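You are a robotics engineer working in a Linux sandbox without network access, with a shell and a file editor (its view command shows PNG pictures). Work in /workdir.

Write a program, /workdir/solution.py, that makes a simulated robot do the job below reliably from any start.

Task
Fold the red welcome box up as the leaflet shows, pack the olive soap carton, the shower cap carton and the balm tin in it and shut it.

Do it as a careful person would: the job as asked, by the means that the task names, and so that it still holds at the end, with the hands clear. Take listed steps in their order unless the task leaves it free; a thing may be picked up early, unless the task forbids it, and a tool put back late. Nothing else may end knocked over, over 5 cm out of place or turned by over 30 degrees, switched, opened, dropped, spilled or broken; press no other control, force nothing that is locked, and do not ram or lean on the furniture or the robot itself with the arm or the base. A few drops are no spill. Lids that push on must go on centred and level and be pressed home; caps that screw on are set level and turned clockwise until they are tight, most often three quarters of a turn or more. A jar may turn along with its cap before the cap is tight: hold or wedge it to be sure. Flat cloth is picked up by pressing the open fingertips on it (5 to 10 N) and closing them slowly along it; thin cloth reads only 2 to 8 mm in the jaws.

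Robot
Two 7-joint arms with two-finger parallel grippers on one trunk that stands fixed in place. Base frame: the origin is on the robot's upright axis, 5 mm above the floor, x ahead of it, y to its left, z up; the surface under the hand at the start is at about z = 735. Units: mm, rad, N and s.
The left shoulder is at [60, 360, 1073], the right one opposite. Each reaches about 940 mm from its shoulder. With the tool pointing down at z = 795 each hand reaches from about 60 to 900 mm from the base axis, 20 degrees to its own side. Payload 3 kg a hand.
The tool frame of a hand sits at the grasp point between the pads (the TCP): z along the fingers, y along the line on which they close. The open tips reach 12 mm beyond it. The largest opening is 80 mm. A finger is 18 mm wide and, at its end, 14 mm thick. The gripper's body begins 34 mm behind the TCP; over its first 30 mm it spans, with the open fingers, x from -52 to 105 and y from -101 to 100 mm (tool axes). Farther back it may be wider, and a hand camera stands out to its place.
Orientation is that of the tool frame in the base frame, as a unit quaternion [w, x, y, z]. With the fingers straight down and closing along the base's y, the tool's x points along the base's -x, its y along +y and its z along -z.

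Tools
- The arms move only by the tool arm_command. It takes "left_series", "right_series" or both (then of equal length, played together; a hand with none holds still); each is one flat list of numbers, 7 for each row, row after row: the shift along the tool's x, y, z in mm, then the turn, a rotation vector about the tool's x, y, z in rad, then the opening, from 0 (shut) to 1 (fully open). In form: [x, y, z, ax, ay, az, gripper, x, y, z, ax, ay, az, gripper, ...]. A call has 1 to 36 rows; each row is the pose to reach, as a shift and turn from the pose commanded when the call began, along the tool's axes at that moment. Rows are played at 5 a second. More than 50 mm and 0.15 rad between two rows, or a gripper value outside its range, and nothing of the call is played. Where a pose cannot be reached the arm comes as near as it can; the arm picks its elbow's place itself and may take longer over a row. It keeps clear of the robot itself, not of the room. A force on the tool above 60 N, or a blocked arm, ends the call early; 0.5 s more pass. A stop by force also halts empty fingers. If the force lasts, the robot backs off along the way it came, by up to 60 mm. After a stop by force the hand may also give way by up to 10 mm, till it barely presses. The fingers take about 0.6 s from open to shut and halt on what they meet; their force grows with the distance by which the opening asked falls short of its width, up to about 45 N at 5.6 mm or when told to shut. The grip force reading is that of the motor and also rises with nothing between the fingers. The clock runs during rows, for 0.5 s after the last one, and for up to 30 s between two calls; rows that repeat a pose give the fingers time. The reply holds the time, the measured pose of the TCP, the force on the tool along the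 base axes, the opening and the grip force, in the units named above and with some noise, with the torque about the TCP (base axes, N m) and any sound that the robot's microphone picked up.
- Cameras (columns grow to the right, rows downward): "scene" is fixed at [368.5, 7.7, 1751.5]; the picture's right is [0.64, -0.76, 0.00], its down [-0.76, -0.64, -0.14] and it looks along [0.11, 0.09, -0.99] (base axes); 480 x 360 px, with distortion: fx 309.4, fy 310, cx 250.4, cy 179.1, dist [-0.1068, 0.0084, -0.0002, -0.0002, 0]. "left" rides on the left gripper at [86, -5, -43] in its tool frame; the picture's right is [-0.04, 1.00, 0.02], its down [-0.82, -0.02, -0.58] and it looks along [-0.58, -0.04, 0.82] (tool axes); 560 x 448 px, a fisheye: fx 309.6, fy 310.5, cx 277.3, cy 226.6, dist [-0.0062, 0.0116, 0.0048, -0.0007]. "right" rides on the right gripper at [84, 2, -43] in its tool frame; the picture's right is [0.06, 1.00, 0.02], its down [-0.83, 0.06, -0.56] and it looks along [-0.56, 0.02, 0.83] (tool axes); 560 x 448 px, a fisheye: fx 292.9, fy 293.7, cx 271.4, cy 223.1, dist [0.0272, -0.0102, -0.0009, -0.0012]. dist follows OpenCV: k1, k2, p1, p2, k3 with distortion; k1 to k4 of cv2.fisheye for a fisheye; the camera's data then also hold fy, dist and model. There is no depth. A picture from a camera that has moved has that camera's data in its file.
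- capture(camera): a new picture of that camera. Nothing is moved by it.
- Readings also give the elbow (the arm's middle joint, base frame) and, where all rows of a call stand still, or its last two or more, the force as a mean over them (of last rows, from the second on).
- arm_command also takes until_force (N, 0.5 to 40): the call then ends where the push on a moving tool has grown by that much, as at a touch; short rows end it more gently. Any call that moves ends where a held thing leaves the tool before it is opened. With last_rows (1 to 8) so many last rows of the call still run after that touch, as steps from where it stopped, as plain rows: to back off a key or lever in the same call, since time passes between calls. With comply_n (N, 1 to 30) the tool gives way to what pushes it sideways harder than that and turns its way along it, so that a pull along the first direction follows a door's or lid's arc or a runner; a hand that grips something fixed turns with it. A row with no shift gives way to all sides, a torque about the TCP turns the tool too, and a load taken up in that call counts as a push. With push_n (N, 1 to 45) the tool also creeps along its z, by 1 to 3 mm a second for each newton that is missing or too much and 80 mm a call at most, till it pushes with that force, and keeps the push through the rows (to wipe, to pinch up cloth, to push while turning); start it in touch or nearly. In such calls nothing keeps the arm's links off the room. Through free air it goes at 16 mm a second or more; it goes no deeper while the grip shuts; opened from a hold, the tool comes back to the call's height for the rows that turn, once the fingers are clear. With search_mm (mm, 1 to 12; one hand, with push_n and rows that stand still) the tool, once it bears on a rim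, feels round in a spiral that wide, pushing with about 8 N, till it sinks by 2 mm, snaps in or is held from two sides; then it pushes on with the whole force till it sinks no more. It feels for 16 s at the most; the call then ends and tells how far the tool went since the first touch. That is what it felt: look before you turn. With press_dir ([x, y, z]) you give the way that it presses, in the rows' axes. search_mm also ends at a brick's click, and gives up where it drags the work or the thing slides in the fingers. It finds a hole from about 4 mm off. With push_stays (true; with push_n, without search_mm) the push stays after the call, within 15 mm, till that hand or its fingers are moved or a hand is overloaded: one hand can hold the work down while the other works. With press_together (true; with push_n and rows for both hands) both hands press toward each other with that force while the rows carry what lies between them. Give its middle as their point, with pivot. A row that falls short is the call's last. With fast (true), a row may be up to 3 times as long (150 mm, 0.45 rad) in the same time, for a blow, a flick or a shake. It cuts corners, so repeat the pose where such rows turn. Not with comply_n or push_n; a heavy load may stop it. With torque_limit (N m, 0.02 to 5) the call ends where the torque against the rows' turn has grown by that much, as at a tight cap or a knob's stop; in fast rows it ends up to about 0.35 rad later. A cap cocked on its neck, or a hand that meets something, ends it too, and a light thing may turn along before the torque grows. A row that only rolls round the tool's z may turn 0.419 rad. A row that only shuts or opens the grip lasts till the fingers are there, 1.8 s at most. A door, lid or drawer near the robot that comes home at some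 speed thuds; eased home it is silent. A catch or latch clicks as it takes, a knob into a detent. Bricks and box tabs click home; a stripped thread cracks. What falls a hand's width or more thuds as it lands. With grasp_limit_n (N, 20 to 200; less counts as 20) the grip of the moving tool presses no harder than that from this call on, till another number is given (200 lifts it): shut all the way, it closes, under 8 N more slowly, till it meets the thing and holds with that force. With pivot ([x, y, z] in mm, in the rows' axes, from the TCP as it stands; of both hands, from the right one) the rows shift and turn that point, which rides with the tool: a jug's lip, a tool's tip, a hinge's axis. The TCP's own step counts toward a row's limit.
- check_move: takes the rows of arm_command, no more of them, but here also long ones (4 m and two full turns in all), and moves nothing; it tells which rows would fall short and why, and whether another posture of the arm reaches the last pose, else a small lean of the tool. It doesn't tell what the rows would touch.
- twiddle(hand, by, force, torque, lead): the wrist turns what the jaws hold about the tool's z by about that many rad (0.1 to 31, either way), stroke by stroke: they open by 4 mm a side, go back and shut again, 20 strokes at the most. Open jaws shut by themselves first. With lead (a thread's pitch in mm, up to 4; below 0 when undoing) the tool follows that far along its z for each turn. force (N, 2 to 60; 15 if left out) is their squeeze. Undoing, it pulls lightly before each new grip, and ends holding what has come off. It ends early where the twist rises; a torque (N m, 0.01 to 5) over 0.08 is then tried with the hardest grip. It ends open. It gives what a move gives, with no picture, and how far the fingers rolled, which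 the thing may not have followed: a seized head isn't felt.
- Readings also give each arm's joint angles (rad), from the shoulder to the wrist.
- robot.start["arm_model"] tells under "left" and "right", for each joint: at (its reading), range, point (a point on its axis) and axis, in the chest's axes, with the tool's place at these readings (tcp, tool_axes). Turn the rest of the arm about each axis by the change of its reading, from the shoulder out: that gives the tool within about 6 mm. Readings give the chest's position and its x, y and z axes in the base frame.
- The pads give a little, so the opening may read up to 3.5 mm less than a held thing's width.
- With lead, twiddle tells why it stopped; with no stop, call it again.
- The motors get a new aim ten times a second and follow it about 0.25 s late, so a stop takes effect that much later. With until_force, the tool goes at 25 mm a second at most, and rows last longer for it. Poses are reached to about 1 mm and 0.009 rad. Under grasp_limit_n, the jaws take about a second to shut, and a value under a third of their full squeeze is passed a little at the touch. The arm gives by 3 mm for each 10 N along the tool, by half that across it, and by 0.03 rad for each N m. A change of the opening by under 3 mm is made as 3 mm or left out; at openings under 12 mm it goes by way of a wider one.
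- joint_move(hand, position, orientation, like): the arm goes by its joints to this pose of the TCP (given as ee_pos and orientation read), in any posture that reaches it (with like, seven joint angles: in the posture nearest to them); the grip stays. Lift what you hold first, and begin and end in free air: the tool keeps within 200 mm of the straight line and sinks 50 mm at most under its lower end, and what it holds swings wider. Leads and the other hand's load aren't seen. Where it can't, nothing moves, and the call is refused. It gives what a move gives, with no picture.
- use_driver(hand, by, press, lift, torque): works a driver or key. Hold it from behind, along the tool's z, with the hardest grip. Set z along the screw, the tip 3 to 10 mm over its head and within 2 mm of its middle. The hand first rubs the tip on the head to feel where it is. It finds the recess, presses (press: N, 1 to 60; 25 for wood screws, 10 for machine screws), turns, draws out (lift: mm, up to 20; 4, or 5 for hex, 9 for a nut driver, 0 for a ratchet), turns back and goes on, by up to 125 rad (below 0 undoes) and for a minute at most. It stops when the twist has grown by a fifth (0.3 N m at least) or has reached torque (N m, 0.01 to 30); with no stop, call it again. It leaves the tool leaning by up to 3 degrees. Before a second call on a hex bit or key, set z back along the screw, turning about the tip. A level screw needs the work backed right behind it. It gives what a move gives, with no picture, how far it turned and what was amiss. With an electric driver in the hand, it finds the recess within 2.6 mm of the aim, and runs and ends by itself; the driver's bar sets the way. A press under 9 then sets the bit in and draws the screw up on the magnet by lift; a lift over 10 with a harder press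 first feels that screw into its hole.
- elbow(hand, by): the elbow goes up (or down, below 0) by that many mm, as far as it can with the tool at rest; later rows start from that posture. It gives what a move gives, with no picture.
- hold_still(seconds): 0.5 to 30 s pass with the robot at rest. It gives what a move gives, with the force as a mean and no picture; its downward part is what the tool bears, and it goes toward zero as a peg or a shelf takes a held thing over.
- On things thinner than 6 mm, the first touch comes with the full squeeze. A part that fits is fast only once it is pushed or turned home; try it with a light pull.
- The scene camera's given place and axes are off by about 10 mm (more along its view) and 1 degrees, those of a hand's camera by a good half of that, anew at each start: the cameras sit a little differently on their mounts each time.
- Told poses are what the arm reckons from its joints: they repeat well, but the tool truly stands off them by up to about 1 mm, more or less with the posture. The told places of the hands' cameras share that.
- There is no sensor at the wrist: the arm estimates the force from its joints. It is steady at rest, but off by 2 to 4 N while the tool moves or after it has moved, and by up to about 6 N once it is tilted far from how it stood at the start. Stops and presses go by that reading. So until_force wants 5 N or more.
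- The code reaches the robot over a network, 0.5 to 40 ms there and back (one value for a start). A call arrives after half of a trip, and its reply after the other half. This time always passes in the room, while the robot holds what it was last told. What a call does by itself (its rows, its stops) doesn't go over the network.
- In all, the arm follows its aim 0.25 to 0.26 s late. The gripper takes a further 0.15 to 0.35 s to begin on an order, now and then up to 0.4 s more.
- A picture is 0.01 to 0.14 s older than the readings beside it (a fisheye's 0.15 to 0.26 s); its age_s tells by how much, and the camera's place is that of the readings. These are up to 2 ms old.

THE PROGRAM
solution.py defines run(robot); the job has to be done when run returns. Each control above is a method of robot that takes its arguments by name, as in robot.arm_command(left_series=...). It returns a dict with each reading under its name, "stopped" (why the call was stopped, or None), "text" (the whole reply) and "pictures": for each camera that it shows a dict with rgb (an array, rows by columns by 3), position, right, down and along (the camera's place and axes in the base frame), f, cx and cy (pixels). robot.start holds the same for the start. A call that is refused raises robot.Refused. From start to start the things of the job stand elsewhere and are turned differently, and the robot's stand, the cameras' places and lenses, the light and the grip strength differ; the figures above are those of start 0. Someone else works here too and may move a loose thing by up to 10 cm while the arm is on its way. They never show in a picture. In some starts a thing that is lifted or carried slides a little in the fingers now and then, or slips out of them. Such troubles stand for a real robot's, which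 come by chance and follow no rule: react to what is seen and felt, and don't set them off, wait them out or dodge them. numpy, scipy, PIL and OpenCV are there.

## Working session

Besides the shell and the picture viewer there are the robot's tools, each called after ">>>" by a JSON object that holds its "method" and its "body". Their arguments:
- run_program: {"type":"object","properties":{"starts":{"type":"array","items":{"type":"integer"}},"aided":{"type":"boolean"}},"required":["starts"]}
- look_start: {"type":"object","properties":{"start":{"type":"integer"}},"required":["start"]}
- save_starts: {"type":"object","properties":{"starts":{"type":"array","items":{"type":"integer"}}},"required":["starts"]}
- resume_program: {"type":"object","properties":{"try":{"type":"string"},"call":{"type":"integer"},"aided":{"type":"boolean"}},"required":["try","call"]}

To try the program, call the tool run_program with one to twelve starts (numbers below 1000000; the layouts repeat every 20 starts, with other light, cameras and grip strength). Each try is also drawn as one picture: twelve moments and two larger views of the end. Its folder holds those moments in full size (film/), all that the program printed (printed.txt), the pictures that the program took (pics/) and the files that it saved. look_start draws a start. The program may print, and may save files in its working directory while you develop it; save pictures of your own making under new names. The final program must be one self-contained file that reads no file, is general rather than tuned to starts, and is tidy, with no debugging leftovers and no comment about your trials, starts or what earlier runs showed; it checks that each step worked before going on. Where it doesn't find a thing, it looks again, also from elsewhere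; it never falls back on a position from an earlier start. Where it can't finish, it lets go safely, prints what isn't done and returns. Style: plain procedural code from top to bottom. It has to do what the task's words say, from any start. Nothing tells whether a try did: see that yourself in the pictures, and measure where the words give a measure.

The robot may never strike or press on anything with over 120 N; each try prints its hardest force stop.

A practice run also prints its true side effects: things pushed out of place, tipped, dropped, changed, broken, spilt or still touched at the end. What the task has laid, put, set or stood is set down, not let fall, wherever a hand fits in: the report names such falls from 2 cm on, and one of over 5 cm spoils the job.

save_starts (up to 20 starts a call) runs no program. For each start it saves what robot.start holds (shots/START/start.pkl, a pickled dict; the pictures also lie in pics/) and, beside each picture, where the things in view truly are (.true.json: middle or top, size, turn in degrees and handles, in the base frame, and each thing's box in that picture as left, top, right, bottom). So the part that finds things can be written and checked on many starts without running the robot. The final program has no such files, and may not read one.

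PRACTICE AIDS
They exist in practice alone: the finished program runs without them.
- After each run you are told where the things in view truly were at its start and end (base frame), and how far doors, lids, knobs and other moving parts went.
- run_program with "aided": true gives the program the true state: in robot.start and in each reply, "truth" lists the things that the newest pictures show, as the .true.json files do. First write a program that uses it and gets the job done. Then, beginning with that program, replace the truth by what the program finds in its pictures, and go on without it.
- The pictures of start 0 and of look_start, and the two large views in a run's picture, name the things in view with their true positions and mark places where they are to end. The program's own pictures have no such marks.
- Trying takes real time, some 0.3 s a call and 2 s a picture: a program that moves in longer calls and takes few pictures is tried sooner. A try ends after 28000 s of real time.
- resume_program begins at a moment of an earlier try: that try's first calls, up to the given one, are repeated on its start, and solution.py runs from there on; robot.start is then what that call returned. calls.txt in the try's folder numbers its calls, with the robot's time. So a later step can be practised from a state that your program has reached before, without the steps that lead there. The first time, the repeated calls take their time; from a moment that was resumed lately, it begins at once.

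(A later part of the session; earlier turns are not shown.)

```bash
cd /workdir && ls && ls src dev && wc -l src/* && cat src/10_head.py src/20_geom.py src/30_motion.py
```

```text
dev
log.txt
pics
runs
shots
solution.py
src
start0
tmp
dev:
arm.py
build.py
c1.py
c2.py
c3.py
c4.py
c5.py
e1.py
e2.py
e3.py
e4.py
e5.py
e5b.py
e6.py
e7.py
e8.py
e8b.py
ed.py
elb.py
geo.py
j0.py
j1.py
joints.py
leaf.py
lg.sh
lib0.py
m1.py
m2.py
m3.py
maps.py
p1.py
p2.py
p3.py
q1.py
shim.py
show.py
t1.py
t2.py
v.py
vis0.py
x1.py

src:
10_head.py
20_geom.py
30_motion.py
40_see.py
50_place.py
60_fold.py
70_pack.py
80_shut.py
90_run.py
  110 src/10_head.py
   83 src/20_geom.py
  166 src/30_motion.py
  264 src/40_see.py
  178 src/50_place.py
  340 src/60_fold.py
  222 src/70_pack.py
   76 src/80_shut.py
   60 src/90_run.py
 1499 total
"""Fold the red welcome box as its leaflet shows, pack the three toiletries in it and shut it.

Lengths are in mm, angles in degrees and forces in N.  The box frame has its origin on the table
under the middle of the base; u runs toward the box's right side, v toward the lid and z up.
A hand's pose is (middle of the fingertips, rotation matrix, opening).
"""
import re

import cv2
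import numpy as np
from scipy import ndimage
from scipy.optimize import least_squares
from scipy.spatial.transform import Rotation

HANDS = ("left", "right")
SIDE = {"left": 1, "right": -1}
SHOULDER = {"left": np.array([60.0, 360.0]), "right": np.array([60.0, -360.0])}
MID_HEADING = {"left": 110.0, "right": 260.0}
PARKED = {"left": (470.0, 360.0), "right": (480.0, -160.0)}
ELBOW_TUCK = {"left": 0.0, "right": 0.5}
DOWN = np.diag([1.0, -1.0, -1.0])
UP = np.array([0.0, 0.0, 1.0])
TABLE = 735.0
TIP = 12.0
CARD = 3.0
DOUBLE_WALL = 10.2
FLOOR = 3.5
GRIP_HEIGHT = 8.0
BITE = 4.5
CELL = 4.0
MAP_X = np.arange(100.0, 1050.0, CELL)
MAP_Y = np.arange(-500.0, 800.0, CELL)


def mirrored(outline):
    return [(-u, v) for u, v in outline[::-1]]


def symmetric(half):
    return half + mirrored(half)


def around(outline):
    """Points all along an outline, so close together that no other thing fits between them."""
    sides = zip(np.array(outline, float), np.roll(outline, -1, axis=0))
    return [point for start, end in sides for point in np.linspace(start, end, int(np.linalg.norm(end - start) / 40) + 1, endpoint=False)]


def clear(points, room):
    return [(u, v, room, -np.inf) for u, v in points]


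def backed(points, depth):
    return [(u, v, -np.inf, depth) for u, v in points]


SIDE_WALL = [(86.5, -63.1), (137.7, -63.1), (137.7, 63.1), (86.5, 63.1)]
FRONT_EAR = [(89.5, -123.1), (126.2, -123.1), (136.2, -103.1), (136.2, -63.1), (89.5, -63.1)]
BACK_EAR = [(89.5, 63.1), (136.2, 63.1), (136.2, 101.1), (126.2, 121.1), (89.5, 121.1)]
WING = [(82.3, 125.0), (96.3, 132.5), (106.3, 141.5), (116.3, 155.5), (126.3, 174.5), (126.3, 220.5), (82.3, 235.5)]

# name: (parent, a point of the crease, the way from the crease into the panel, outline in the flat blank)
PANELS = {
    "base": (None, (0, 0), (0, 0), symmetric([(86.5, -66.6), (86.5, 66.6)])),
    "side+": ("base", (86.5, 0), (1, 0), SIDE_WALL),
    "side-": ("base", (-86.5, 0), (-1, 0), mirrored(SIDE_WALL)),
    "front ear+": ("side+", (0, -63.1), (0, -1), FRONT_EAR),
    "front ear-": ("side-", (0, -63.1), (0, -1), mirrored(FRONT_EAR)),
    "back ear+": ("side+", (0, 63.1), (0, 1), BACK_EAR),
    "back ear-": ("side-", (0, 63.1), (0, 1), mirrored(BACK_EAR)),
    "front wall": ("base", (0, -66.6), (0, -1), symmetric([(87.5, -117.6), (87.5, -66.6)])),
    "wall top": ("front wall", (0, -117.6), (0, -1), symmetric([(87.5, -124.4), (87.5, -117.6)])),
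    "inner wall": ("wall top", (0, -124.4), (0, -1), symmetric([(81.0, -174.0), (83.7, -124.4)])),
    "back wall": ("base", (0, 66.6), (0, 1), symmetric([(87.5, 66.6), (87.5, 117.5)])),
    "lid": ("back wall", (0, 117.5), (0, 1), symmetric([(83.8, 117.5), (83.8, 240.6)])),
    "wing+": ("lid", (82.3, 0), (1, 0), WING),
    "wing-": ("lid", (-82.3, 0), (-1, 0), mirrored(WING)),
    "flap": ("lid", (0, 240.6), (0, 1), symmetric([(78.0, 240.6), (66.0, 285.5)])),
}
EARS = [name for name in PANELS if "ear" in name]
MARK = {1: "+", -1: "-"}

LID_RIM = [(88, 117), (126, 175), (126, 220), (66, 286)]
FLAT_NEEDS = clear(around(symmetric([(86, -176), (136, -123), (136, 121)] + LID_RIM[2:])), 28) + backed([(0, 55)], 55)
CHANNEL_NEEDS = clear(around(symmetric([(88, -176)] + LID_RIM)), 22) + backed([(0, 55)], 55)
TRAY_NEEDS = clear(around(symmetric([(88, -70)] + LID_RIM)), 22) + backed([(0, 55)], 55)
TIPPED_NEEDS = clear(around(symmetric([(88, -45)] + LID_RIM[:3] + [(78, 260)])), 22) + backed([(0, 120)], 55)

# job: (the box's turns, the best first; the room and table that the box needs; what the hands need; where the wrists get to)
STATIONS = {
    "walls": ((65, 55, 75, 85), FLAT_NEEDS, clear([(-211, -76), (211, 76), (-168, 0)], 24) + clear([(276, -31), (242, 117), (220, -90)], -15) + backed(symmetric([(60, 25)]), 25),
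              {"left": [(180, 35), (140, 75), (110, -110)], "right": [(-130, -35), (-110, -110), (-110, 110), (-94, 0)]}),
    "front": ((15, -10, 0, 25, 35, 45), CHANNEL_NEEDS, clear([(-24, -262), (24, -194)], 34) + clear([(195, 60)], 0) + backed([(-87, -66)], 60),
              {"left": [(86, 123), (86, -170)], "right": [(0, -228), (30, -60)]}),
    "back": ((5, -10, 15, 25, 35), TRAY_NEEDS, clear([(195, -60), (195, 150)], 0) + backed([(-40, 66), (0, 180)], 50),
             {"left": [(86, -170), (86, 280), (0, 400), (0, 136)], "right": [(-150, 80)]}),
    "wings": ((70, 60, 80, 50, 40), TIPPED_NEEDS, clear([(-200, 121), (200, 273), (-158, 197)], 24) + clear([(265, 166), (231, 314)], -15) + backed(symmetric([(46, 230)]), 25),
              {"left": [(170, 230), (110, 230), (0, 245)], "right": [(-170, 165), (-100, 165)]}),
    "lid": ((10, -10, 0, 20, 30, 40), TRAY_NEEDS, clear([(86, -120), (130, 0)], 5) + clear([(188, -110)], -20) + backed([(0, 0), (0, 150)], 60) + backed([(-87, -66)], 0),
            {"left": [(-28, 400), (-28, 50), (0, 350)], "right": [(55, 0), (0, -180)]}),
}

# name: (usual size, hue as an angle in the plane of tints, its place along u in the box)
ITEMS = {"olive soap carton": ((62, 42, 20), 243, -3), "shower cap carton": ((60, 40, 18), 125, -52), "balm tin": ((44, 44, 18), 305, 49)}
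FRAIL = "shower cap carton"
WHITE_AGAINST_TABLE = np.array([0.25, 0.0])

state = {}


# ---------------------------------------------------------------- geometry

def sind(angle):
    return np.sin(np.radians(angle))


def cosd(angle):
    return np.cos(np.radians(angle))


def wrap(angle, middle=0.0):
    return (angle - middle + 180.0) % 360.0 - 180.0 + middle


def bearing(way):
    return np.degrees(np.arctan2(way[1], way[0]))


def level(heading):
    return np.array([cosd(heading), sind(heading), 0.0])


def turn(axis, angle):
    return cv2.Rodrigues(np.asarray(axis, float) * np.radians(angle))[0]


def attitude(heading, lean=(0.0, 0.0)):
    """A hand that points down, its camera toward `heading`, its wrist leaning by `lean` along the two level axes."""
    return turn((-lean[1], lean[0], 0.0), 1.0) @ turn(UP, heading) @ DOWN


def heading_and_lean(hand, rotation):
    """The inverse of attitude(), with the heading in the range that this hand's wrist can turn through."""
    wrist = -rotation[:, 2]
    sideways = np.hypot(wrist[0], wrist[1])
    lean = wrist[:2] / max(sideways, 1e-9) * np.degrees(np.arctan2(sideways, wrist[2]))
    upright = turn((lean[1], -lean[0], 0.0), 1.0) @ rotation
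    return np.array([wrap(bearing(upright[:, 0]), MID_HEADING[hand]), lean[0], lean[1]])


def to_world(point, box=None):
    box = box or state["box"]
    return np.asarray(point, float) @ turn(UP, box["yaw"]).T + [box["x"], box["y"], box["z"]]


def to_box(point):
    box = state["box"]
    return (np.asarray(point, float) - [box["x"], box["y"], box["z"]]) @ turn(UP, box["yaw"])


def pose(point, rotation, opening, spot=(0.0, 0.0, 0.0)):
    """The hand's pose that puts `spot` of the fingers (tool axes) on `point`; point and rotation in the box frame."""
    return to_world(np.asarray(point, float) - rotation @ np.asarray(spot, float)), turn(UP, state["box"]["yaw"]) @ rotation, opening


def shifted(start, by, opening=None):
    return start[0] + by, start[1], start[2] if opening is None else opening


def backward(distance):
    return distance * level(state["box"]["yaw"] + 90)


def panel_frames(box):
    """For each panel the rotation and shift that take it from the flat blank (mid-card at z = 0) into the world."""
    rotation = turn(UP, box["yaw"]) @ turn((-1, 0, 0), box["tipped"])
    pivot = np.array([0.0, 66.6, 0.0])
    frames = {"base": (rotation, to_world(pivot + UP * CARD / 2, box) - rotation @ pivot)}
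    for name, (parent, crease, way, _) in PANELS.items():
        if parent:
            rotation, shift = frames[parent]
            folded = rotation @ turn((way[1], -way[0], 0), box[name])
            point = np.array([crease[0], crease[1], 0.0])
            frames[name] = (folded, shift + (rotation - folded) @ point)
    return frames


def panel_point(name, u, v, above=0.0):
    """Where a point of the flat blank is now, in the box frame."""
    rotation, shift = panel_frames(state["box"])[name]
    return to_box(rotation @ np.array([u, v, above]) + shift)


# ---------------------------------------------------------------- moving

def measured(hand):
    reply = state["reply"]
    w, x, y, z = reply[hand + "_orientation"]
    rotation = Rotation.from_quat([x, y, z, w]).as_matrix()
    return np.array(reply[hand + "_ee_pos"]) + TIP * rotation[:, 2], rotation, reply[hand + "_gripper_width"]


def force_on(hand):
    return np.array(state["reply"][hand + "_contact_force"])


def send(rows, **options):
    """Play poses (per hand, equally many) as rows.  Tells how it ended: "done", "stopped" or "short".

    Card that folds away between the jaws ends a call as a lost thing would, so the rows go on after such a stop.
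    """
    first = 0
    while first < len(next(iter(rows.values()))):
        series = {}
        for hand, poses in rows.items():
            tip, axes, _ = state[hand]
            numbers = []
            for point, rotation, opening in poses[first:first + 36]:
                numbers += list(axes.T @ (point - TIP * rotation[:, 2] - tip + TIP * axes[:, 2]))
                numbers += list(Rotation.from_matrix(axes.T @ rotation).as_rotvec())
                numbers.append(np.clip(opening / 80.0, 0.0, 1.0))
            series[hand + "_series"] = [float(number) for number in numbers]
        reply = state["reply"] = state["robot"].arm_command(**series, **options)
        state["clicks"] += reply["text"].count("click")
        short = [hand for hand in rows if hand + " hand out of reach" in reply["text"]]
        for hand, poses in rows.items():
            begin, end = state[hand], poses[first:first + 36][-1]
            if hand in short or "now the measured one" in reply["text"]:
                state[hand] = measured(hand)[:2] + (end[2],)
            elif reply["stopped"]:
                state[hand] = nearest_on_path([begin] + poses[first:first + 36], measured(hand)[0])
            else:
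                state[hand] = end
        if "left the tool" in (reply["stopped"] or ""):
            first += int(re.search(r"row (\d+)", reply["stopped"]).group(1))
        elif reply["stopped"] or short:
            return "stopped" if reply["stopped"] else "short"
        else:
            first += 36
    return "done"


def nearest_on_path(poses, point):
    feet = []
    for begin, end in zip(poses, poses[1:]):
        way = end[0] - begin[0]
        feet.append((begin[0] + way * np.clip((point - begin[0]) @ way / max(way @ way, 1e-9), 0, 1), end[1], end[2]))
    return min(feet, key=lambda foot: np.linalg.norm(foot[0] - point))


def follow(paths, speed=200.0, spin=38.0, wait=0, **options):
    """Lead the hands through their waypoints together, at `speed` mm/s and `spin` degrees/s at most."""
    rows = {hand: [] for hand in paths}
    last = {hand: state[hand] for hand in paths}
    for index in range(max(len(path) for path in paths.values())):
        goal = {hand: path[min(index, len(path) - 1)] for hand, path in paths.items()}
        begin = {hand: heading_and_lean(hand, last[hand][1]) for hand in paths}
        change = {hand: heading_and_lean(hand, goal[hand][1]) - begin[hand] for hand in paths}
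        seconds = max(max(np.linalg.norm(goal[hand][0] - last[hand][0]) / speed, np.linalg.norm(change[hand]) / spin) for hand in paths)
        steps = max(1, int(np.ceil(5 * seconds - 0.05)))
        for hand in paths:
            for part in np.arange(1, steps + 1) / steps:
                angles = begin[hand] + part * change[hand]
                rows[hand].append((last[hand][0] + part * (goal[hand][0] - last[hand][0]), attitude(angles[0], angles[1:]), goal[hand][2]))
        last = goal
    return send({hand: poses + poses[-1:] * wait for hand, poses in rows.items()}, **options)


def move(paths, **options):
    """Like follow(), for moves that have to get to their end."""
    outcome = follow(paths, **options)
    if outcome != "done":
        raise RuntimeError("a hand could not reach its place" if outcome == "short" else "a hand met something on its way")


def pause(seconds):
    state["reply"] = state["robot"].hold_still(seconds=seconds)


def set_jaws(hand, opening, **options):
    follow({hand: [shifted(state[hand], 0.0, opening)]}, wait=2, **options)
    return measured(hand)[2]


def settle(hands):
    """For hands at rest in free air: bring the pose that is kept for them into line with their readings."""
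    for hand in hands:
        error = measured(hand)[0] - state[hand][0]
        state[hand] = shifted(state[hand], error * (1.0 if np.linalg.norm(error) > 2.5 else 0.3))


def rise(hands, height=70.0):
    move({hand: [shifted(state[hand], (height - 5) * UP), shifted(state[hand], height * UP)] for hand in hands}, speed=150, wait=1)
    settle(hands)


def travel(goals, height):
    """Go up to `height` above the table, across, and down to the goals, the last bit slowly and by feel."""
    across, down = {}, {}
    for hand, goal in goals.items():
        top = max(state["box"]["z"] + height, goal[0][2])
        across[hand] = [shifted(state[hand], UP * max(0.0, top - state[hand][0][2])), shifted(goal, UP * (top - goal[0][2]))]
        if top > goal[0][2]:
            across[hand].append(shifted(goal, UP * min(20.0, top - goal[0][2])))
            down[hand] = [goal]
    move(across, wait=1)
    settle(goals)
    if down:
        move(down, speed=25, until_force=15)


def feel(ways, force=6.0, speed=10.0):
    """Move hands along their ways until one of them touches.  Tells whether it did."""
    return follow({hand: [shifted(state[hand], way)] for hand, way in ways.items()}, speed=speed, until_force=force) == "stopped"


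def push_down(hand, force):
    """Go down, step by step, till the hand bears on something with this force."""
    for _ in range(10):
        missing = force - force_on(hand)[2]
        if missing < 2 or follow({hand: [shifted(state[hand], -min(8.0, 1 + 0.45 * missing) * UP)]}, speed=20, wait=1) != "done":
            break


def set_posture(hand, like):
    """With the hand staying where it is, bring the arm into the posture nearest to these joint angles."""
    tip, rotation, _ = state[hand]
    try:
        state["reply"] = state["robot"].joint_move(hand=hand, position=(tip - TIP * rotation[:, 2]).tolist(), like=like,
                                                   orientation=np.roll(Rotation.from_matrix(rotation).as_quat(), 1).tolist())
        state[hand] = measured(hand)
    except state["robot"].Refused:
        print("The", hand, "arm keeps its posture.")


def untwist(hands):
    """Bring arms whose joints have wandered back into their usual posture, which keeps the right elbow in, off the room's walls."""
    for hand in hands:
        angles = state["reply"][hand + "_joint angles"]
        swing = np.radians(bearing(state[hand][0][:2] - SHOULDER[hand]))
        usual = [float(swing) + ELBOW_TUCK[hand], 0.1, -ELBOW_TUCK[hand], angles[3], 0.0, angles[5], angles[6]]
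        if np.abs(np.subtract(angles, usual))[[0, 2, 4]].max() > 0.4:
            set_posture(hand, usual)


def park(hands):
    """Take hands up to their own sides."""
    travel({hand: (np.append(PARKED[hand], state["box"]["z"] + 270), attitude(180), 80) for hand in hands}, 270)
    untwist(hands)


def hold_down(hand, force, by=np.zeros(3)):
    """Press on what the fingertips touch, shifting them by `by`, and keep pressing."""
    for _ in range(2):
        down = [float(number) for number in state[hand][1].T @ -UP]
        follow({hand: [shifted(state[hand], by)]}, speed=10.0, wait=5, push_n=force, push_stays=True, press_dir=down)
        by = 0.17 * force_on(hand) * [1, 1, 0]
```

```bash
cd /workdir && cat src/60_fold.py
```

```text
# ---------------------------------------------------------------- folding

def leading_corner(rotation, way, opening=0.0):
    """The outer corner of the fingertips (tool axes) that lies farthest along `way`."""
    corners = [np.array([x, y * (opening / 2 + 13), 0.0]) for x in (-8.5, 8.5) for y in (-1, 1)]
    return max(corners, key=lambda corner: rotation @ corner @ way)


def facing_in(hand, lean=0.0):
    """A hand at its own side of the box, its camera and its wrist's lean pointing away from the other hand."""
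    heading = 90 - 90 * SIDE[hand]
    return attitude(heading, lean * level(heading))


def press(hand, force, by=(0.0, 0.0, 0.0)):
    """Lower the fingertips onto the card under them and hold it down, drawing it by `by` (box frame)."""
    if not feel({hand: -20 * UP}):
        raise RuntimeError("the card was not under the holding hand")
    hold_down(hand, force, to_world(by) - to_world((0, 0, 0)))


def folding_pose(fold, angle, radius, lean=0.0):
    """A finger's corner on the outer face of a panel that stands at `angle` about a crease on the table."""
    outward = level(fold["outward"])
    rotation = attitude(fold["heading"], lean * outward)
    along, normal = cosd(angle) * outward + sind(angle) * UP, sind(angle) * outward - cosd(angle) * UP
    spot = leading_corner(rotation, -normal if angle > 90 else -outward, fold["opening"])
    return pose(fold["crease"] + UP * CARD / 2 + radius * along + normal * CARD / 2, rotation, fold["opening"], spot)


def before_edge(fold):
    return shifted(folding_pose(fold, 0, fold["width"] + 9), 7 * UP)


def bite_edge(hand, fold, lifted):
    """Press a finger's upright corner into a flat panel's edge and lift that off the table, to the angle `lifted`."""
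    outward = level(fold["outward"])
    if not feel({hand: -12 * UP}, speed=6) or to_box(measured(hand)[0])[2] > 4:
        raise RuntimeError("the table was not felt before the card's edge")
    fold["crease"] = fold["crease"] + UP * to_box(state[hand][0])[2]
    move({hand: [folding_pose(fold, 0, fold["width"] - BITE - 1)]}, speed=12)
    fold["crease"] = fold["crease"] + outward * (outward @ (to_box(measured(hand)[0]) - to_box(folding_pose(fold, 0, fold["width"])[0])))
    move({hand: [folding_pose(fold, angle, fold["width"] - BITE) for angle in np.linspace(0, lifted, 7)]}, speed=12)


def carry_over(hand, fold, final, dwell):
    """Carry a lifted panel on past upright to `final`, let the crease set, and let the panel come back."""
    angles = np.append(np.arange(36, final, 6), final)
    radii = np.interp(angles, [50, 100], [fold["width"] - BITE, 31])
    move({hand: [folding_pose(fold, angle, radius, np.interp(angle, [40, 110], [0, 15])) for angle, radius in zip(angles, radii)]}, speed=30)
    pause(dwell)
    move({hand: [folding_pose(fold, angle, 33, 15) for angle in np.linspace(final, 65, 7)]}, speed=60)


def fold_up(hand, holder, panel, v, final, dwell):
    """Fold up this hand's side wall or wing, while the other hand holds down the panel that it hangs on."""
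    sign = SIDE[hand]
    _, crease, _, outline = PANELS[panel + "+"]
    fold = {"crease": np.array([sign * crease[0], v, 0]), "width": max(u for u, _ in outline) - crease[0],
            "outward": 90 - 90 * sign, "heading": 55 - 90 * sign, "opening": 72}
    aside, lean = (56, 10) if panel == "side" else (44, 15)
    travel({holder: pose((-sign * aside, v, CARD + 10), facing_in(holder, lean), 50), hand: before_edge(fold)}, 90)
    press(holder, 26)
    bite_edge(hand, fold, 30)
    carry_over(hand, fold, final, dwell)
    rise([hand])
    rise([holder], 90)
    state["box"][panel + MARK[sign]] = 0.57 * final


def fold_sides():
    for hand, holder in (HANDS, HANDS[::-1]):
        if state["box"]["side" + MARK[SIDE[hand]]] < 68:
            fold_up(hand, holder, "side", 0, 138, 10)


def sides_stand():
    look({"side+": (0, 100), "side-": (0, 100)})
    return min(state["box"]["side+"], state["box"]["side-"]) >= 68


def on_side_wall(hand, v, lean):
    """A hold astride this hand's side wall, leaning toward the lid: (panel, point, rotation)."""
    sign = SIDE[hand]
    return "side" + MARK[sign], (sign * 114, v, 0), turn((0, sign, 0), 90) @ attitude(90, (0, lean))


def on_flap():
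    return "flap", (0, 262, 0), turn((-1, 0, 0), 90) @ DOWN


def holding(hold, box, opening):
    rotation, shift = panel_frames(box)[hold[0]]
    return rotation @ hold[1] + shift, rotation @ hold[2], opening


def pinch(hand, hold, height=100.0, opening=44.0):
    ready = holding(hold, state["box"], opening)
    travel({hand: shifted(ready, -36 * ready[1][:, 2])}, height)
    move({hand: [ready]}, speed=25, until_force=15)
    if not 0.2 < set_jaws(hand, 0, grasp_limit_n=200) < 6:
        raise RuntimeError("the card is not in the jaws")


def let_go(hand, opening=36, back=70):
    set_jaws(hand, opening)
    move({hand: [shifted(state[hand], -back * state[hand][1][:, 2])]}, speed=120)


def lead(hand, hold, stages):
    move({hand: [holding(hold, stage, 0) for stage in stages]}, speed=70, spin=21)
    state["box"] = stages[-1]


def carry(hand, hold, goal):
    """Tip or fold the box by the panel that the hand holds, till its angles are as `goal` says."""
    box = state["box"]
    count = 1 + int(max(abs(goal[key] - box[key]) for key in goal) / 8)
    lead(hand, hold, [dict(box, **{key: box[key] + step / count * (goal[key] - box[key]) for key in goal}) for step in range(1, count + 1)])


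def slide_to(job, hold):
    """Slide the box, by the panel that the left hand holds, to the best place for a job."""
    lead("left", hold, sliding_way(best_place(job), STATIONS[job][1])[1:])


def fold_ear(hand, end, final):
    """Sweep the ear at the front (end -1) or back (end 1) of this hand's side wall round to `final`.

    The fingers lean away from the ear, so that only their tips push it, low down, where it doesn't tilt the wall.
    """
    sign = SIDE[hand]
    crease = panel_point("side" + MARK[sign], sign * 104, end * 63.1)
    path = []
    for angle in np.append(-35, np.linspace(0, final, 15)):
        along, normal = np.array([-sign * sind(angle), end * cosd(angle), 0]), np.array([sign * cosd(angle), end * sind(angle), 0])
        rotation = attitude(90 - 90 * sign, (sign * np.interp(angle, [0, 90, 130, 160], [7, 18, 18, 6]), end * np.interp(angle, [0, 60, 100, 140], [5, 15, 15, 8])))
        spot = (np.interp(angle, [70, 110], [-8.5, 8.5]), sign * end * np.interp(angle, [0, 40], [3, 13]), 0)
        lift = np.interp(angle, [10, 90], [0, 12])
        path.append(pose(crease + 40 * along + normal * CARD / 2 + lift * UP, rotation, 0, spot))
    travel({hand: path[0]}, 75)
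    move({hand: path}, speed=60)
    pause(3)
    move({hand: path[:7:-2]}, speed=100)
    rise([hand], 55)
    state["box"][("front ear" if end < 0 else "back ear") + MARK[sign]] = 85.0


def fold_ears_of(hand, holder):
    hold = on_side_wall(holder, 0, 20)
    travel({hand: pose((SIDE[hand] * 170, -50, 100), facing_in(hand, 6), 0)}, 80)
    state["box"][hold[0]] = 76.0
    pinch(holder, hold)
    for end in (-1, 1):
        fold_ear(hand, end, 160)
    travel({hand: pose((SIDE[hand] * 190, 0, 100), facing_in(hand, 6), 0)}, 80)
    carry(holder, hold, {hold[0]: 92})
    let_go(holder)
    state["box"].update({hold[0]: 80.0, "side" + MARK[SIDE[hand]]: 70.0})


def fold_ears():
    for hand, holder in (HANDS[::-1], HANDS):
        if min(state["box"][name] for name in EARS if name.endswith(MARK[SIDE[hand]])) < 45:
            fold_ears_of(hand, holder)


def ears_are_in():
    look({name: (0, 100) for name in EARS + ["side+", "side-"]}, 20)
    return min(state["box"][name] for name in EARS) >= 45


def rolling_pose(fold, wall, roll, radius, heading, lean, opening=None):
    """The inner finger on the inner wall's outer face, with the front wall at `wall` and the rest bent over by `roll`.

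    Without an opening given, the outer finger lies against the upright front wall.
    """
    def way(angle):
        return np.array([0, -cosd(angle), sind(angle)])

    knuckle = UP * CARD / 2 + 51 * way(wall) + 6.8 * way(wall + min(0.83 * roll, 93))
    normal = way(wall + roll - 90)
    rotation = attitude(heading, lean * level(-90))
    corner = knuckle + radius * way(wall + roll) + normal * CARD / 2
    inner = corner - 13 * rotation[:, 1]
    if wall + roll > 120:
        inner += normal * max(0.0, (corner - inner) @ normal)
    if opening is None:
        opening = (inner[1] + 2) / cosd(lean)
    return pose(fold["crease"] + inner, rotation, opening, (8.5, opening / 2, 0))


def loosen_front(fold):
    """Lift the front wall by its edge till its crease gives a little, so that the edge stays off the table for a fingertip to get under it."""
    travel({"right": before_edge(fold)}, 90)
    bite_edge("right", fold, 12)
    move({"right": [folding_pose(fold, angle, fold["width"] - np.interp(angle, [12, 45], [BITE, 3])) for angle in range(15, 44, 4)]}, speed=25)


def raise_front(fold):
    """Stand the front wall up against the ears and bend its top over, pushing close above it, so that its lower crease gives."""
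    travel({"right": before_edge(fold)}, 40)
    bite_edge("right", fold, 12)
    stages = [(18, 45, 145, 6), (25, 44.5, 145, 14), (32, 43.5, 145, 22), (42, 41, 150, 22), (54, 38, 160, 22), (64, 36, 170, 22),
              (74, 30, 180, 22), (80, 13, 180, 22), (90, 13, 180, 22)]
    move({"right": [rolling_pose(fold, wall, 0, radius, heading, lean, 70) for wall, radius, heading, lean in stages]}, speed=25, spin=15)
    move({"right": [rolling_pose(fold, 90, roll, np.interp(roll, [50, 90], [13, 36]), 180, 22, 70) for roll in range(10, 91, 10)]}, speed=12)


def astride_front(fold, opening, height):
    return pose(fold["crease"] + [8.5, opening / 2 - 2, height], attitude(180), opening)


def roll_front(fold):
    """Roll the inner wall down over the ears, and take it and the front wall deep into the jaws."""
    move({"right": [rolling_pose(fold, 90, 100, 44, 180, 22, opening) for opening in np.linspace(62, 43, 6)]}, speed=8, spin=12)
    let_go("left", 30, 130)
    move({"right": [rolling_pose(fold, 90, roll, radius, 180, lean) for roll, radius, lean in np.linspace((100, 44, 22), (150, 37, 0), 11)]}, speed=10, spin=10)
    move({"right": [astride_front(fold, *stage) for stage in ((32, 24), (38, 20), (40, 12))]}, speed=10, wait=2)
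    move({"right": [astride_front(fold, opening, 12) for opening in range(36, 11, -4)]}, speed=5)


def squeeze_front(tries):
    """Squeeze the inner wall against the ears, with a new grip each time that it sticks on the floor.  Tells whether it is there."""
    for _ in range(tries - 1):
        width = set_jaws("right", 0, grasp_limit_n=200)
        if width < 1.5 * CARD:
            raise RuntimeError("the front wall is not in the jaws")
        if width < DOUBLE_WALL:
            return True
        set_jaws("right", width + 7)
    return set_jaws("right", 0) < DOUBLE_WALL


def lock_front(fold):
    """Bring the inner wall over its slots and push it down with the palm, gripping lightly, till both tabs click home."""
    state["clicks"] = 0
    for force in (35, 42, 50, 50, 50):
        if squeeze_front(5):
            follow({"right": [astride_front(fold, 14, 12)]}, wait=2)
            push_down("right", 9)
            squeeze_front(3)
            set_jaws("right", 0, grasp_limit_n=20)
            push_down("right", force)
        follow({"right": [astride_front(fold, 20, 12)]}, wait=2)
        if state["clicks"] > 1:
            push_down("right", 25)
            break
    follow({"right": [shifted(astride_front(fold, 40, 14), 0.0, 60)]}, wait=2)
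    rise(["right"], 100)
    state["box"].update({name: 90.0 for name in ("front wall", "wall top", "inner wall", "side+", "side-", "front ear+", "front ear-")})


def fold_front():
    fold = {"crease": np.array([20.0, -66.6, 0]), "width": 107.4, "outward": -90, "heading": 145, "opening": 70}
    hold = on_side_wall("left", 34, 28)
    travel({"right": pose((-160, -140, 150), attitude(180), 70)}, 150)
    state["box"]["side+"] = 90.0
    pinch("left", hold)
    slide_to("front", hold)
    loosen_front(dict(fold))
    raise_front(fold)
    roll_front(fold)
    lock_front(fold)


def front_is_locked():
    look({name: (0, 90) for name in (["front wall"] if state["clicks"] else ["front wall", "wall top", "inner wall", "side+", "side-"])}, 20)
    return state["clicks"] > 0 and state["box"]["front wall"] > 80


def fold_back():
    """Tip the tray over its back crease, so that the table folds the back wall, and set it down again."""
    hold = on_side_wall("left", -25, -35)
    park(HANDS)
    rise(["right"], 200)
    pinch("left", hold)
    slide_to("back", hold)
    carry("left", hold, {"tipped": 92, "back wall": 92})
    pause(6)
    carry("left", hold, {"tipped": 0, "back wall": 52})
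    let_go("left", 30, 100)


def back_is_creased():
    look({"back wall": (0, 70)}, 80)
    return state["box"]["back wall"] > 25


def fold_flap():
    """Take the raised lid by its flap, lay it flat, bend the flap over and turn the wings toward the hands."""
    park(HANDS)
    pinch("left", on_flap(), 230)
    carry("left", on_flap(), {"tipped": state["box"]["back wall"], "lid": 0, "flap": 90})
    carry("left", on_flap(), {"flap": 116})
    pause(4)
    carry("left", on_flap(), {"flap": 88})
    slide_to("wings", on_flap())
    let_go("left", 56)
    state["box"]["flap"] = 70.0


def is_turned_for(job):
    return min(abs(wrap(state["box"]["yaw"] - yaw)) for yaw in STATIONS[job][0]) < 15


def flap_is_bent():
    look({"back wall": (0, 70), "tipped": (0, 70), "flap": (0, 100)}, 150)
    return state["box"]["flap"] > 45 and abs(state["box"]["back wall"] - state["box"]["tipped"]) < 6 and is_turned_for("wings")


def fold_wings():
    for hand, holder in (HANDS, HANDS[::-1]):
        if state["box"]["wing" + MARK[SIDE[hand]]] < 82:
            fold_up(hand, holder, "wing", 197, 162, 5)


def wings_stand():
    look({"back wall": (0, 70), "tipped": (0, 70), "flap": (0, 100), "wing+": (0, 115), "wing-": (0, 115)}, 150)
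    return min(state["box"]["wing+"], state["box"]["wing-"]) >= 82


def set_tray_down():
    """Turn the box by its flap so that its front is toward the right hand, and rock it back onto its base."""
    park(HANDS)
    state["box"]["flap"] = 86.0
    pinch("left", on_flap(), 150, 60)
    slide_to("lid", on_flap())
    carry("left", on_flap(), {"tipped": 0, "flap": 70})
    let_go("left")


def stands_on_base():
    look({"back wall": (0, 70), "tipped": (0, 70), "flap": (0, 100)}, 80)
    upright = state["box"]["tipped"] < 5
    if upright:
        state["box"].update({"back wall": state["box"]["back wall"] - state["box"]["tipped"], "tipped": 0.0})
    return upright and is_turned_for("lid")
```

```bash
cd /workdir && cat src/50_place.py src/80_shut.py src/90_run.py
```

```text
# ---------------------------------------------------------------- finding the blank and turning it to the hands

def within_reach(hand, point, reach=740.0):
    way = np.append(point[:2] - SHOULDER[hand], 0.0)
    return point + way * (np.clip(np.linalg.norm(way), 300.0, reach) / np.linalg.norm(way) - 1)


def survey():
    """Find the blank, fit the cameras' mounts to it and map the table."""
    for x, y in ((460, 240), (560, 330), (420, 60)):
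        move({"left": [(np.array([x, y, TABLE + 340]), attitude(180, (20, 0)), 80)],
              "right": [(np.array([400, -200, TABLE + 320]), attitude(200), 80)]})
        views = snap(HANDS)
        box = find_blank(views, TABLE)
        if box:
            break
    else:
        raise RuntimeError("the flat box was not found")
    middle = to_world((0, 40, 290), box)
    for left, right, lean in ((120, 290, 0), (60, 200, 0), (90, 245, 30)):
        move({"left": [(within_reach("left", middle + (150 - 4 * lean) * level(left)), attitude(left, -lean * level(left)), 80)],
              "right": [(within_reach("right", middle + (190 + 6 * lean) * level(right)), attitude(right), 80)]})
        views += snap(HANDS[::-1])
    state["box"], state["share"] = fit_box(views, box, {"x": 30, "y": 30, "z": 15, "yaw": 8}, (20, 10, 5, 3, 3), trim=True)
    note('survey', state['share'], state["box"], state["trims"])
    map_table(views)


def blank_is_known():
    return state["share"] > 0.6


def crowding(places, yaw, needs):
    """For places (x, y) of the box: how far each (u, v, room, depth) of `needs` lacks room from other things and depth on the table."""
    needs = np.asarray(needs, float)
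    points = np.asarray(places)[..., None, :] + needs[:, :2] @ turn(UP, yaw)[:2, :2].T
    return np.maximum(0.0, np.concatenate([needs[:, 2] - room_at(points), needs[:, 3] - on_table(points)], axis=-1))


def best_place(job):
    """The place for a job where the box and the hands have room and the wrists are in easy reach."""
    yaws, box_needs, hand_needs, wrists = STATIONS[job]
    places = np.mgrid[350:950:8.0, -100:500:8.0].reshape(2, -1).T
    options = []
    for yaw in yaws:
        costs = np.sum(crowding(places, yaw, box_needs + hand_needs) ** 2, axis=1) + 2 * abs(yaw - yaws[0])
        for hand in HANDS:
            for wrist in wrists[hand]:
                reach = np.linalg.norm(places + turn(UP, yaw)[:2, :2] @ wrist - SHOULDER[hand], axis=1)
                costs += np.maximum((reach - 590) / 45, (560 - reach) / 55) ** 4
        options.append((costs.min(), *places[costs.argmin()], yaw))
    note('place', job, min(options))
    _, x, y, yaw = min(options)
    return {"x": x, "y": y, "yaw": wrap(yaw, state["box"]["yaw"])}


def sliding_way(goal, needs):
    """Places of the box from where it lies to the goal, clear of the other things."""
    box = state["box"]
    count = int(abs(goal["yaw"] - box["yaw"]) / 8 + np.hypot(goal["x"] - box["x"], goal["y"] - box["y"]) / 40) + 4
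    straight = np.linspace([box["x"], box["y"], box["yaw"]], [goal["x"], goal["y"], goal["yaw"]], count)

    def places(bends):
        return [dict(box, x=x, y=y, yaw=yaw) for x, y, yaw in straight + np.pad(bends.reshape(-1, 2), ((1, 1), (0, 1)))]

    def costs(bends):
        steps = np.diff(np.pad(bends.reshape(-1, 2), ((1, 1), (0, 0))), axis=0)
        lacks = np.array([crowding((place["x"], place["y"]), place["yaw"], needs) for place in places(bends)])
        borne = np.linspace(lacks[0].max(), lacks[-1].max(), count)[:, None]
        return np.concatenate([0.5 * steps.ravel(), np.diff(steps, axis=0).ravel(), np.maximum(lacks - borne, 0).ravel()])

    return places(least_squares(costs, np.ones(2 * count - 4), x_scale=10.0, diff_step=0.01, max_nfev=30).x)


def pushing_spots():
    """Where fingertips can move the flat blank: points, the ways into the card there, and which lie on its edge and not on its face."""
    _, points, ways = (part[::6] for part in rim_samples())
    points, inward = points * [1, 1, 0], np.cross(UP, ways)
    free = np.all([(first_hits(flat_blank(0, 0, 0, 0), 1e4 * UP, points + depth * inward + aside * ways)[0] >= 0) == (depth > 0)
                   for depth, width in ((4, 8), (-6, 18), (-30, 18)) for aside in (-width, width)], axis=0)
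    points, inward = points[free], inward[free]
    return np.vstack([points, points + 22 * inward]), np.vstack([inward, inward]), np.repeat([True, False], len(points))


def pushing_heading(hand, inward):
    """In the box frame: the heading at which the hand lies along an edge, its camera away from the other hand."""
    usual = 180 - 45 * SIDE[hand] - state["box"]["yaw"]
    return (bearing(inward) - usual + 90) % 180 + usual - 90


def can_push(hand, point, inward, place):
    heading = pushing_heading(hand, inward)
    parts = to_world(point - 12 * inward + [[0, 0, 0], 110 * level(heading), 105 * level(heading + 90), 105 * level(heading - 90)], place)
    in_reach = 320 < np.linalg.norm(parts[0, :2] - SHOULDER[hand]) < 770 and abs(heading + place["yaw"] - MID_HEADING[hand]) < 135
    return in_reach and on_table(parts[0]) > 12 and np.all(room_at(parts) > [22, -15, -15, -15])


def stays_on(spots, before, after):
    """For each pair of spots: whether fingers there take the blank from one place to the next without sliding along its edge."""
    points, inward, on_edge = spots
    middle, gyration = np.array([0.0, 50.0, 0.0]), 135.0
    push = (to_world(middle, after) - to_world(middle, before)) @ turn(UP, before["yaw"])
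    twist = gyration * np.radians(after["yaw"] - before["yaw"])
    between, half = (points[:, None] + points) / 2 - middle, (points[:, None] - points) / 2
    length = np.linalg.norm(half, axis=-1, keepdims=True) + 1
    couple = np.cross(UP, half) * (gyration * twist - np.cross(between, push)[..., 2:]) / (2 * length ** 2)
    squeezes = np.linspace(-0.9, 0.9, 19)[:, None, None, None] * np.hypot(np.linalg.norm(push), twist) * half / length
    shares = couple + squeezes * np.outer(on_edge, on_edge)[..., None]
    left, right = (np.sum(force * way, axis=-1) > cosd(24) * np.linalg.norm(force, axis=-1)
                   for force, way in ((push / 2 + shares, inward[:, None]), (push / 2 - shares, inward)))
    return np.any((left | ~on_edge[:, None]) & (right | ~on_edge), axis=0)


def best_push(way):
    """Each hand's spot for moving the blank far along its way, and the places gone through.  Fingers on its face may slip."""
    spots = points, inward, on_edge = pushing_spots()
    apart = points[:, None] - points
    going, steps = np.linalg.norm(apart, axis=-1) > 220, -1
    for before, place in zip([None] + way, way):
        going = going & np.outer(*([can_push(hand, *spot, place) for spot in zip(points, inward)] for hand in HANDS))
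        going &= apart @ level(100 - place["yaw"]) > 130
        if before:
            going &= stays_on(spots, before, place)
        steps = steps + going
    sureness = np.where(on_edge, 1.0, 0.45)
    pair = np.unravel_index(np.argmax((steps + 0.2 * ndimage.uniform_filter(1.0 * steps)) * np.outer(sureness, sureness)), steps.shape)
    return {hand: [part[index] for part in spots] for hand, index in zip(HANDS, pair)}, way[:steps[pair] + 1]


def push_blank(spots, way):
    """Set the fingertips down at their spots and move the blank along the way."""
    if len(way) < 2:
        raise RuntimeError("the hands have no room to move the blank")
    rotations = {hand: attitude(pushing_heading(hand, inward)) for hand, (_, inward, _) in spots.items()}
    travel({hand: pose(point - 15 * on_edge * inward + 12 * UP, rotations[hand], 0) for hand, (point, inward, on_edge) in spots.items()}, 120)
    paths = {}
    for hand, (point, inward, on_edge) in spots.items():
        if not feel({hand: -22 * UP}):
            raise RuntimeError("the table was not felt")
        tip = point - 8.5 * on_edge * inward + (to_box(measured(hand)[0])[2] + (1.0 if on_edge else -2.5)) * UP
        tips = [tip] * len(way) + [tip + 4 * UP - 6 * on_edge * inward]
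        paths[hand] = [(to_world(tip, place), turn(UP, place["yaw"]) @ rotations[hand], 0) for tip, place in zip(tips, way + way[-1:])]
    note('push', [(np.round(p[:2]).tolist(), bool(e)) for p, _, e in spots.values()], round(way[-1]['yaw'] - way[0]['yaw']))
    move(paths, speed=20)
    state["box"] = way[-1]
    rise(HANDS)


def look(ranges, v=50.0):
    """Look at the box from both hands' sides and fit its place and the angles named in `ranges`."""
    box = state["box"]
    height = max(170.0, placed(box, *rim_samples()[:2])[:, 2].max() - box["z"] + 70)
    heading = np.clip(wrap(box["yaw"] + 10, 60), 45, 85)
    headings = {"left": heading, "right": heading + 170}
    travel({hand: (within_reach(hand, to_world((0, v, height)) + 150 * level(headings[hand])), attitude(headings[hand]), 80) for hand in HANDS}, height)
    untwist(HANDS)
    views = state["views"] = snap(HANDS)
    rough, wrong = search_box(views, box, ranges)
    spreads = dict({"x": 20, "y": 20, "yaw": 8}, **{name: 8 for name in ranges})
    fits = [fit_box(views, guess, spreads) for guess in (box, rough)]
    state["box"], state["share"] = fits[0] if fits[0][1] > fits[1][1] - 0.03 else fits[1]
    seen(views, box, ranges, rough, wrong, fits)


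def lies_ready():
    box, goal = state["box"], best_place("walls")
    return abs(goal["yaw"] - box["yaw"]) < 5 and np.hypot(goal["x"] - box["x"], goal["y"] - box["y"]) < 15


def lay_out():
    """Slide the flat blank to where both hands can work on its sides."""
    for _ in range(10):
        look({})
        if lies_ready():
            break
        push_blank(*best_push(sliding_way(best_place("walls"), FLAT_NEEDS)))




# ---------------------------------------------------------------- shutting

def rising(angle):
    """The direction that rises by `angle` from the way in which the flat lid lay."""
    return np.array([0.0, cosd(angle), sind(angle)])


def lid_end(u, wall, lid):
    return np.array([u, 66.6, CARD / 2]) + 51 * rising(wall) + 123 * rising(wall + lid)


def behind_lid(wall, lid, inset=14.0):
    """The left hand's front finger against the lid's outer face, `inset` from its end."""
    corner = lid_end(-28, wall, lid) + rising(wall + lid - 90) * CARD / 2 - inset * rising(max(wall + lid, 62))
    return pose(corner, attitude(0, (0, 42)), 66, (0, 46, 0))


def astride_hinge(lid):
    """The left hand with one finger behind the upright back wall and the other on the lid."""
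    return pose((-28, 68.5, 42), attitude(0, (0, 99 - lid)), 66, (0, -33, 0))


def before_flap(lid, flap):
    """The right hand's fingertips on the outer face of the flap."""
    slope = 90 + lid + flap
    corner = lid_end(14, 90, lid) + 26 * rising(slope) + rising(slope - 90) * CARD / 2
    return pose(corner, attitude(-90, (0, np.interp(flap, [60, 100], [-32, -25]))), 78, (-8.5, 0, 0))


def raise_lid():
    """Hold the front wall down by its corner, push the back wall upright and bring the lid over."""
    wall, lid = state["box"]["back wall"], state["box"]["lid"]
    park(HANDS)
    holder = pose((86, -65, 64), attitude(-90, (0, -45)), 0, (8.5, 0, 0))
    travel({"right": holder, "left": shifted(behind_lid(wall, lid), backward(90))}, 230)
    press("right", 20)
    move({"left": [behind_lid(*angles) for angles in np.linspace((wall, lid), (90, max(18, lid)), 8)]}, speed=70, wait=10)
    angles = np.linspace(max(18, lid), 52, 6)
    move({"left": [behind_lid(90, angle, inset) for angle, inset in zip(angles, np.linspace(14, 48, 6))] + [astride_hinge(60)]}, speed=40, wait=3)
    move({"right": [holder, shifted(holder, backward(-45) + 25 * UP)]}, speed=80, wait=1)
    settle(["right"])


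def tuck_flap():
    """Bend the flap in, lower the lid till the flap is behind the front wall, and press it home."""
    move({"right": [shifted(before_flap(60, 45), backward(-25))]})
    move({"right": [before_flap(60, flap) for flap in range(45, 112, 11)]}, speed=30)
    angles = np.linspace(60, 75, 6)
    move({"left": [astride_hinge(angle) for angle in angles], "right": [before_flap(angle, min(115, 182 - angle)) for angle in angles]}, speed=15)
    move({"right": [shifted(state["right"], backward(-90) + 40 * UP)]}, speed=80)
    move({"left": [astride_hinge(angle) for angle in (80, 85, 89)]}, speed=15, spin=10)
    pause(6)
    move({"left": [shifted(state["left"], backward(10) + 10 * UP), shifted(state["left"], backward(150) + 150 * UP)]}, speed=100)
    state["box"].update({"back wall": 88.0, "lid": 91.0, "flap": 90.0})


def press_lid():
    travel({"right": pose((0, -54, 64), attitude(-90), 60)}, 110)
    feel({"right": -16 * UP}, 12, 6)
    pause(8)
    rise(["right"])


def shut():
    raise_lid()
    tuck_flap()
    press_lid()


def is_shut():
    look({"back wall": (0, 92), "lid": (0, 96)}, 0)
    return state["box"]["back wall"] > 80 and state["box"]["back wall"] + state["box"]["lid"] > 174


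# ---------------------------------------------------------------- the job

def back_off():
    """Set down what is carried, let go of everything and take the hands up."""
    if state["carrying"]:
        feel({"right": (state["box"]["z"] + 5 - state["right"][0][2]) * UP})
        state["carrying"] = False
    for hand in HANDS[::-1]:
        state[hand] = measured(hand)
        set_jaws(hand, min(80, max(30, measured(hand)[2] + 8)))
        lift = max(0.0, state["box"]["z"] + 200 - state[hand][0][2])
        away = shifted(state[hand], -min(lift, 50) * state[hand][1][:, 2])
        follow({hand: [away, shifted(away, max(0.0, lift - 50) * UP)]}, speed=80, wait=1)
    settle(HANDS)


def guarded(what, action):
    """Give what the action gives; if it runs into trouble, tell of it and back off."""
    try:
        return action()
    except (RuntimeError, state["robot"].Refused) as trouble:
        print("Trouble when trying to", what + ":", trouble)
        failed()
        back_off()
        return False


def try_step(what, action, has_worked):
    """Do a step, up to three times, till it has worked."""
    for attempt in range(3):
        tag(action.__name__ + '+' * attempt)
        guarded(what, action)
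        if guarded(what, has_worked):
            return True
        print("Not yet done:", what)
        failed()
    return False


def run(robot):
    state.update({"robot": robot, "reply": robot.start, "box": flat_blank(0.0, 0.0, TABLE, 0.0), "share": 0.0, "clicks": 0, "carrying": False,
                  "packed": [], "table tint": {}, "trims": {hand: np.zeros(6) for hand in HANDS}})
    state.update({hand: measured(hand) for hand in HANDS})
    steps = [("find the flat box", survey, blank_is_known),
             ("turn it to the hands", lay_out, lies_ready),
             ("fold up the sides", fold_sides, sides_stand),
             ("fold in the ears", fold_ears, ears_are_in),
             ("fold and lock the front wall", fold_front, front_is_locked),
             ("crease the back wall", fold_back, back_is_creased),
             ("fold the lid's flap", fold_flap, flap_is_bent),
             ("fold the lid's wings", fold_wings, wings_stand),
             ("stand the box on its base", set_tray_down, stands_on_base),
             ("pack the toiletries", pack, all_are_packed),
             ("shut the lid", shut, is_shut)]
    steps = begin(robot, steps)
    while steps and try_step(*steps[0]):
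        steps.pop(0)
    if steps:
        print("Left undone:", ", ".join(step[0] for step in steps))
    tag('end')
```

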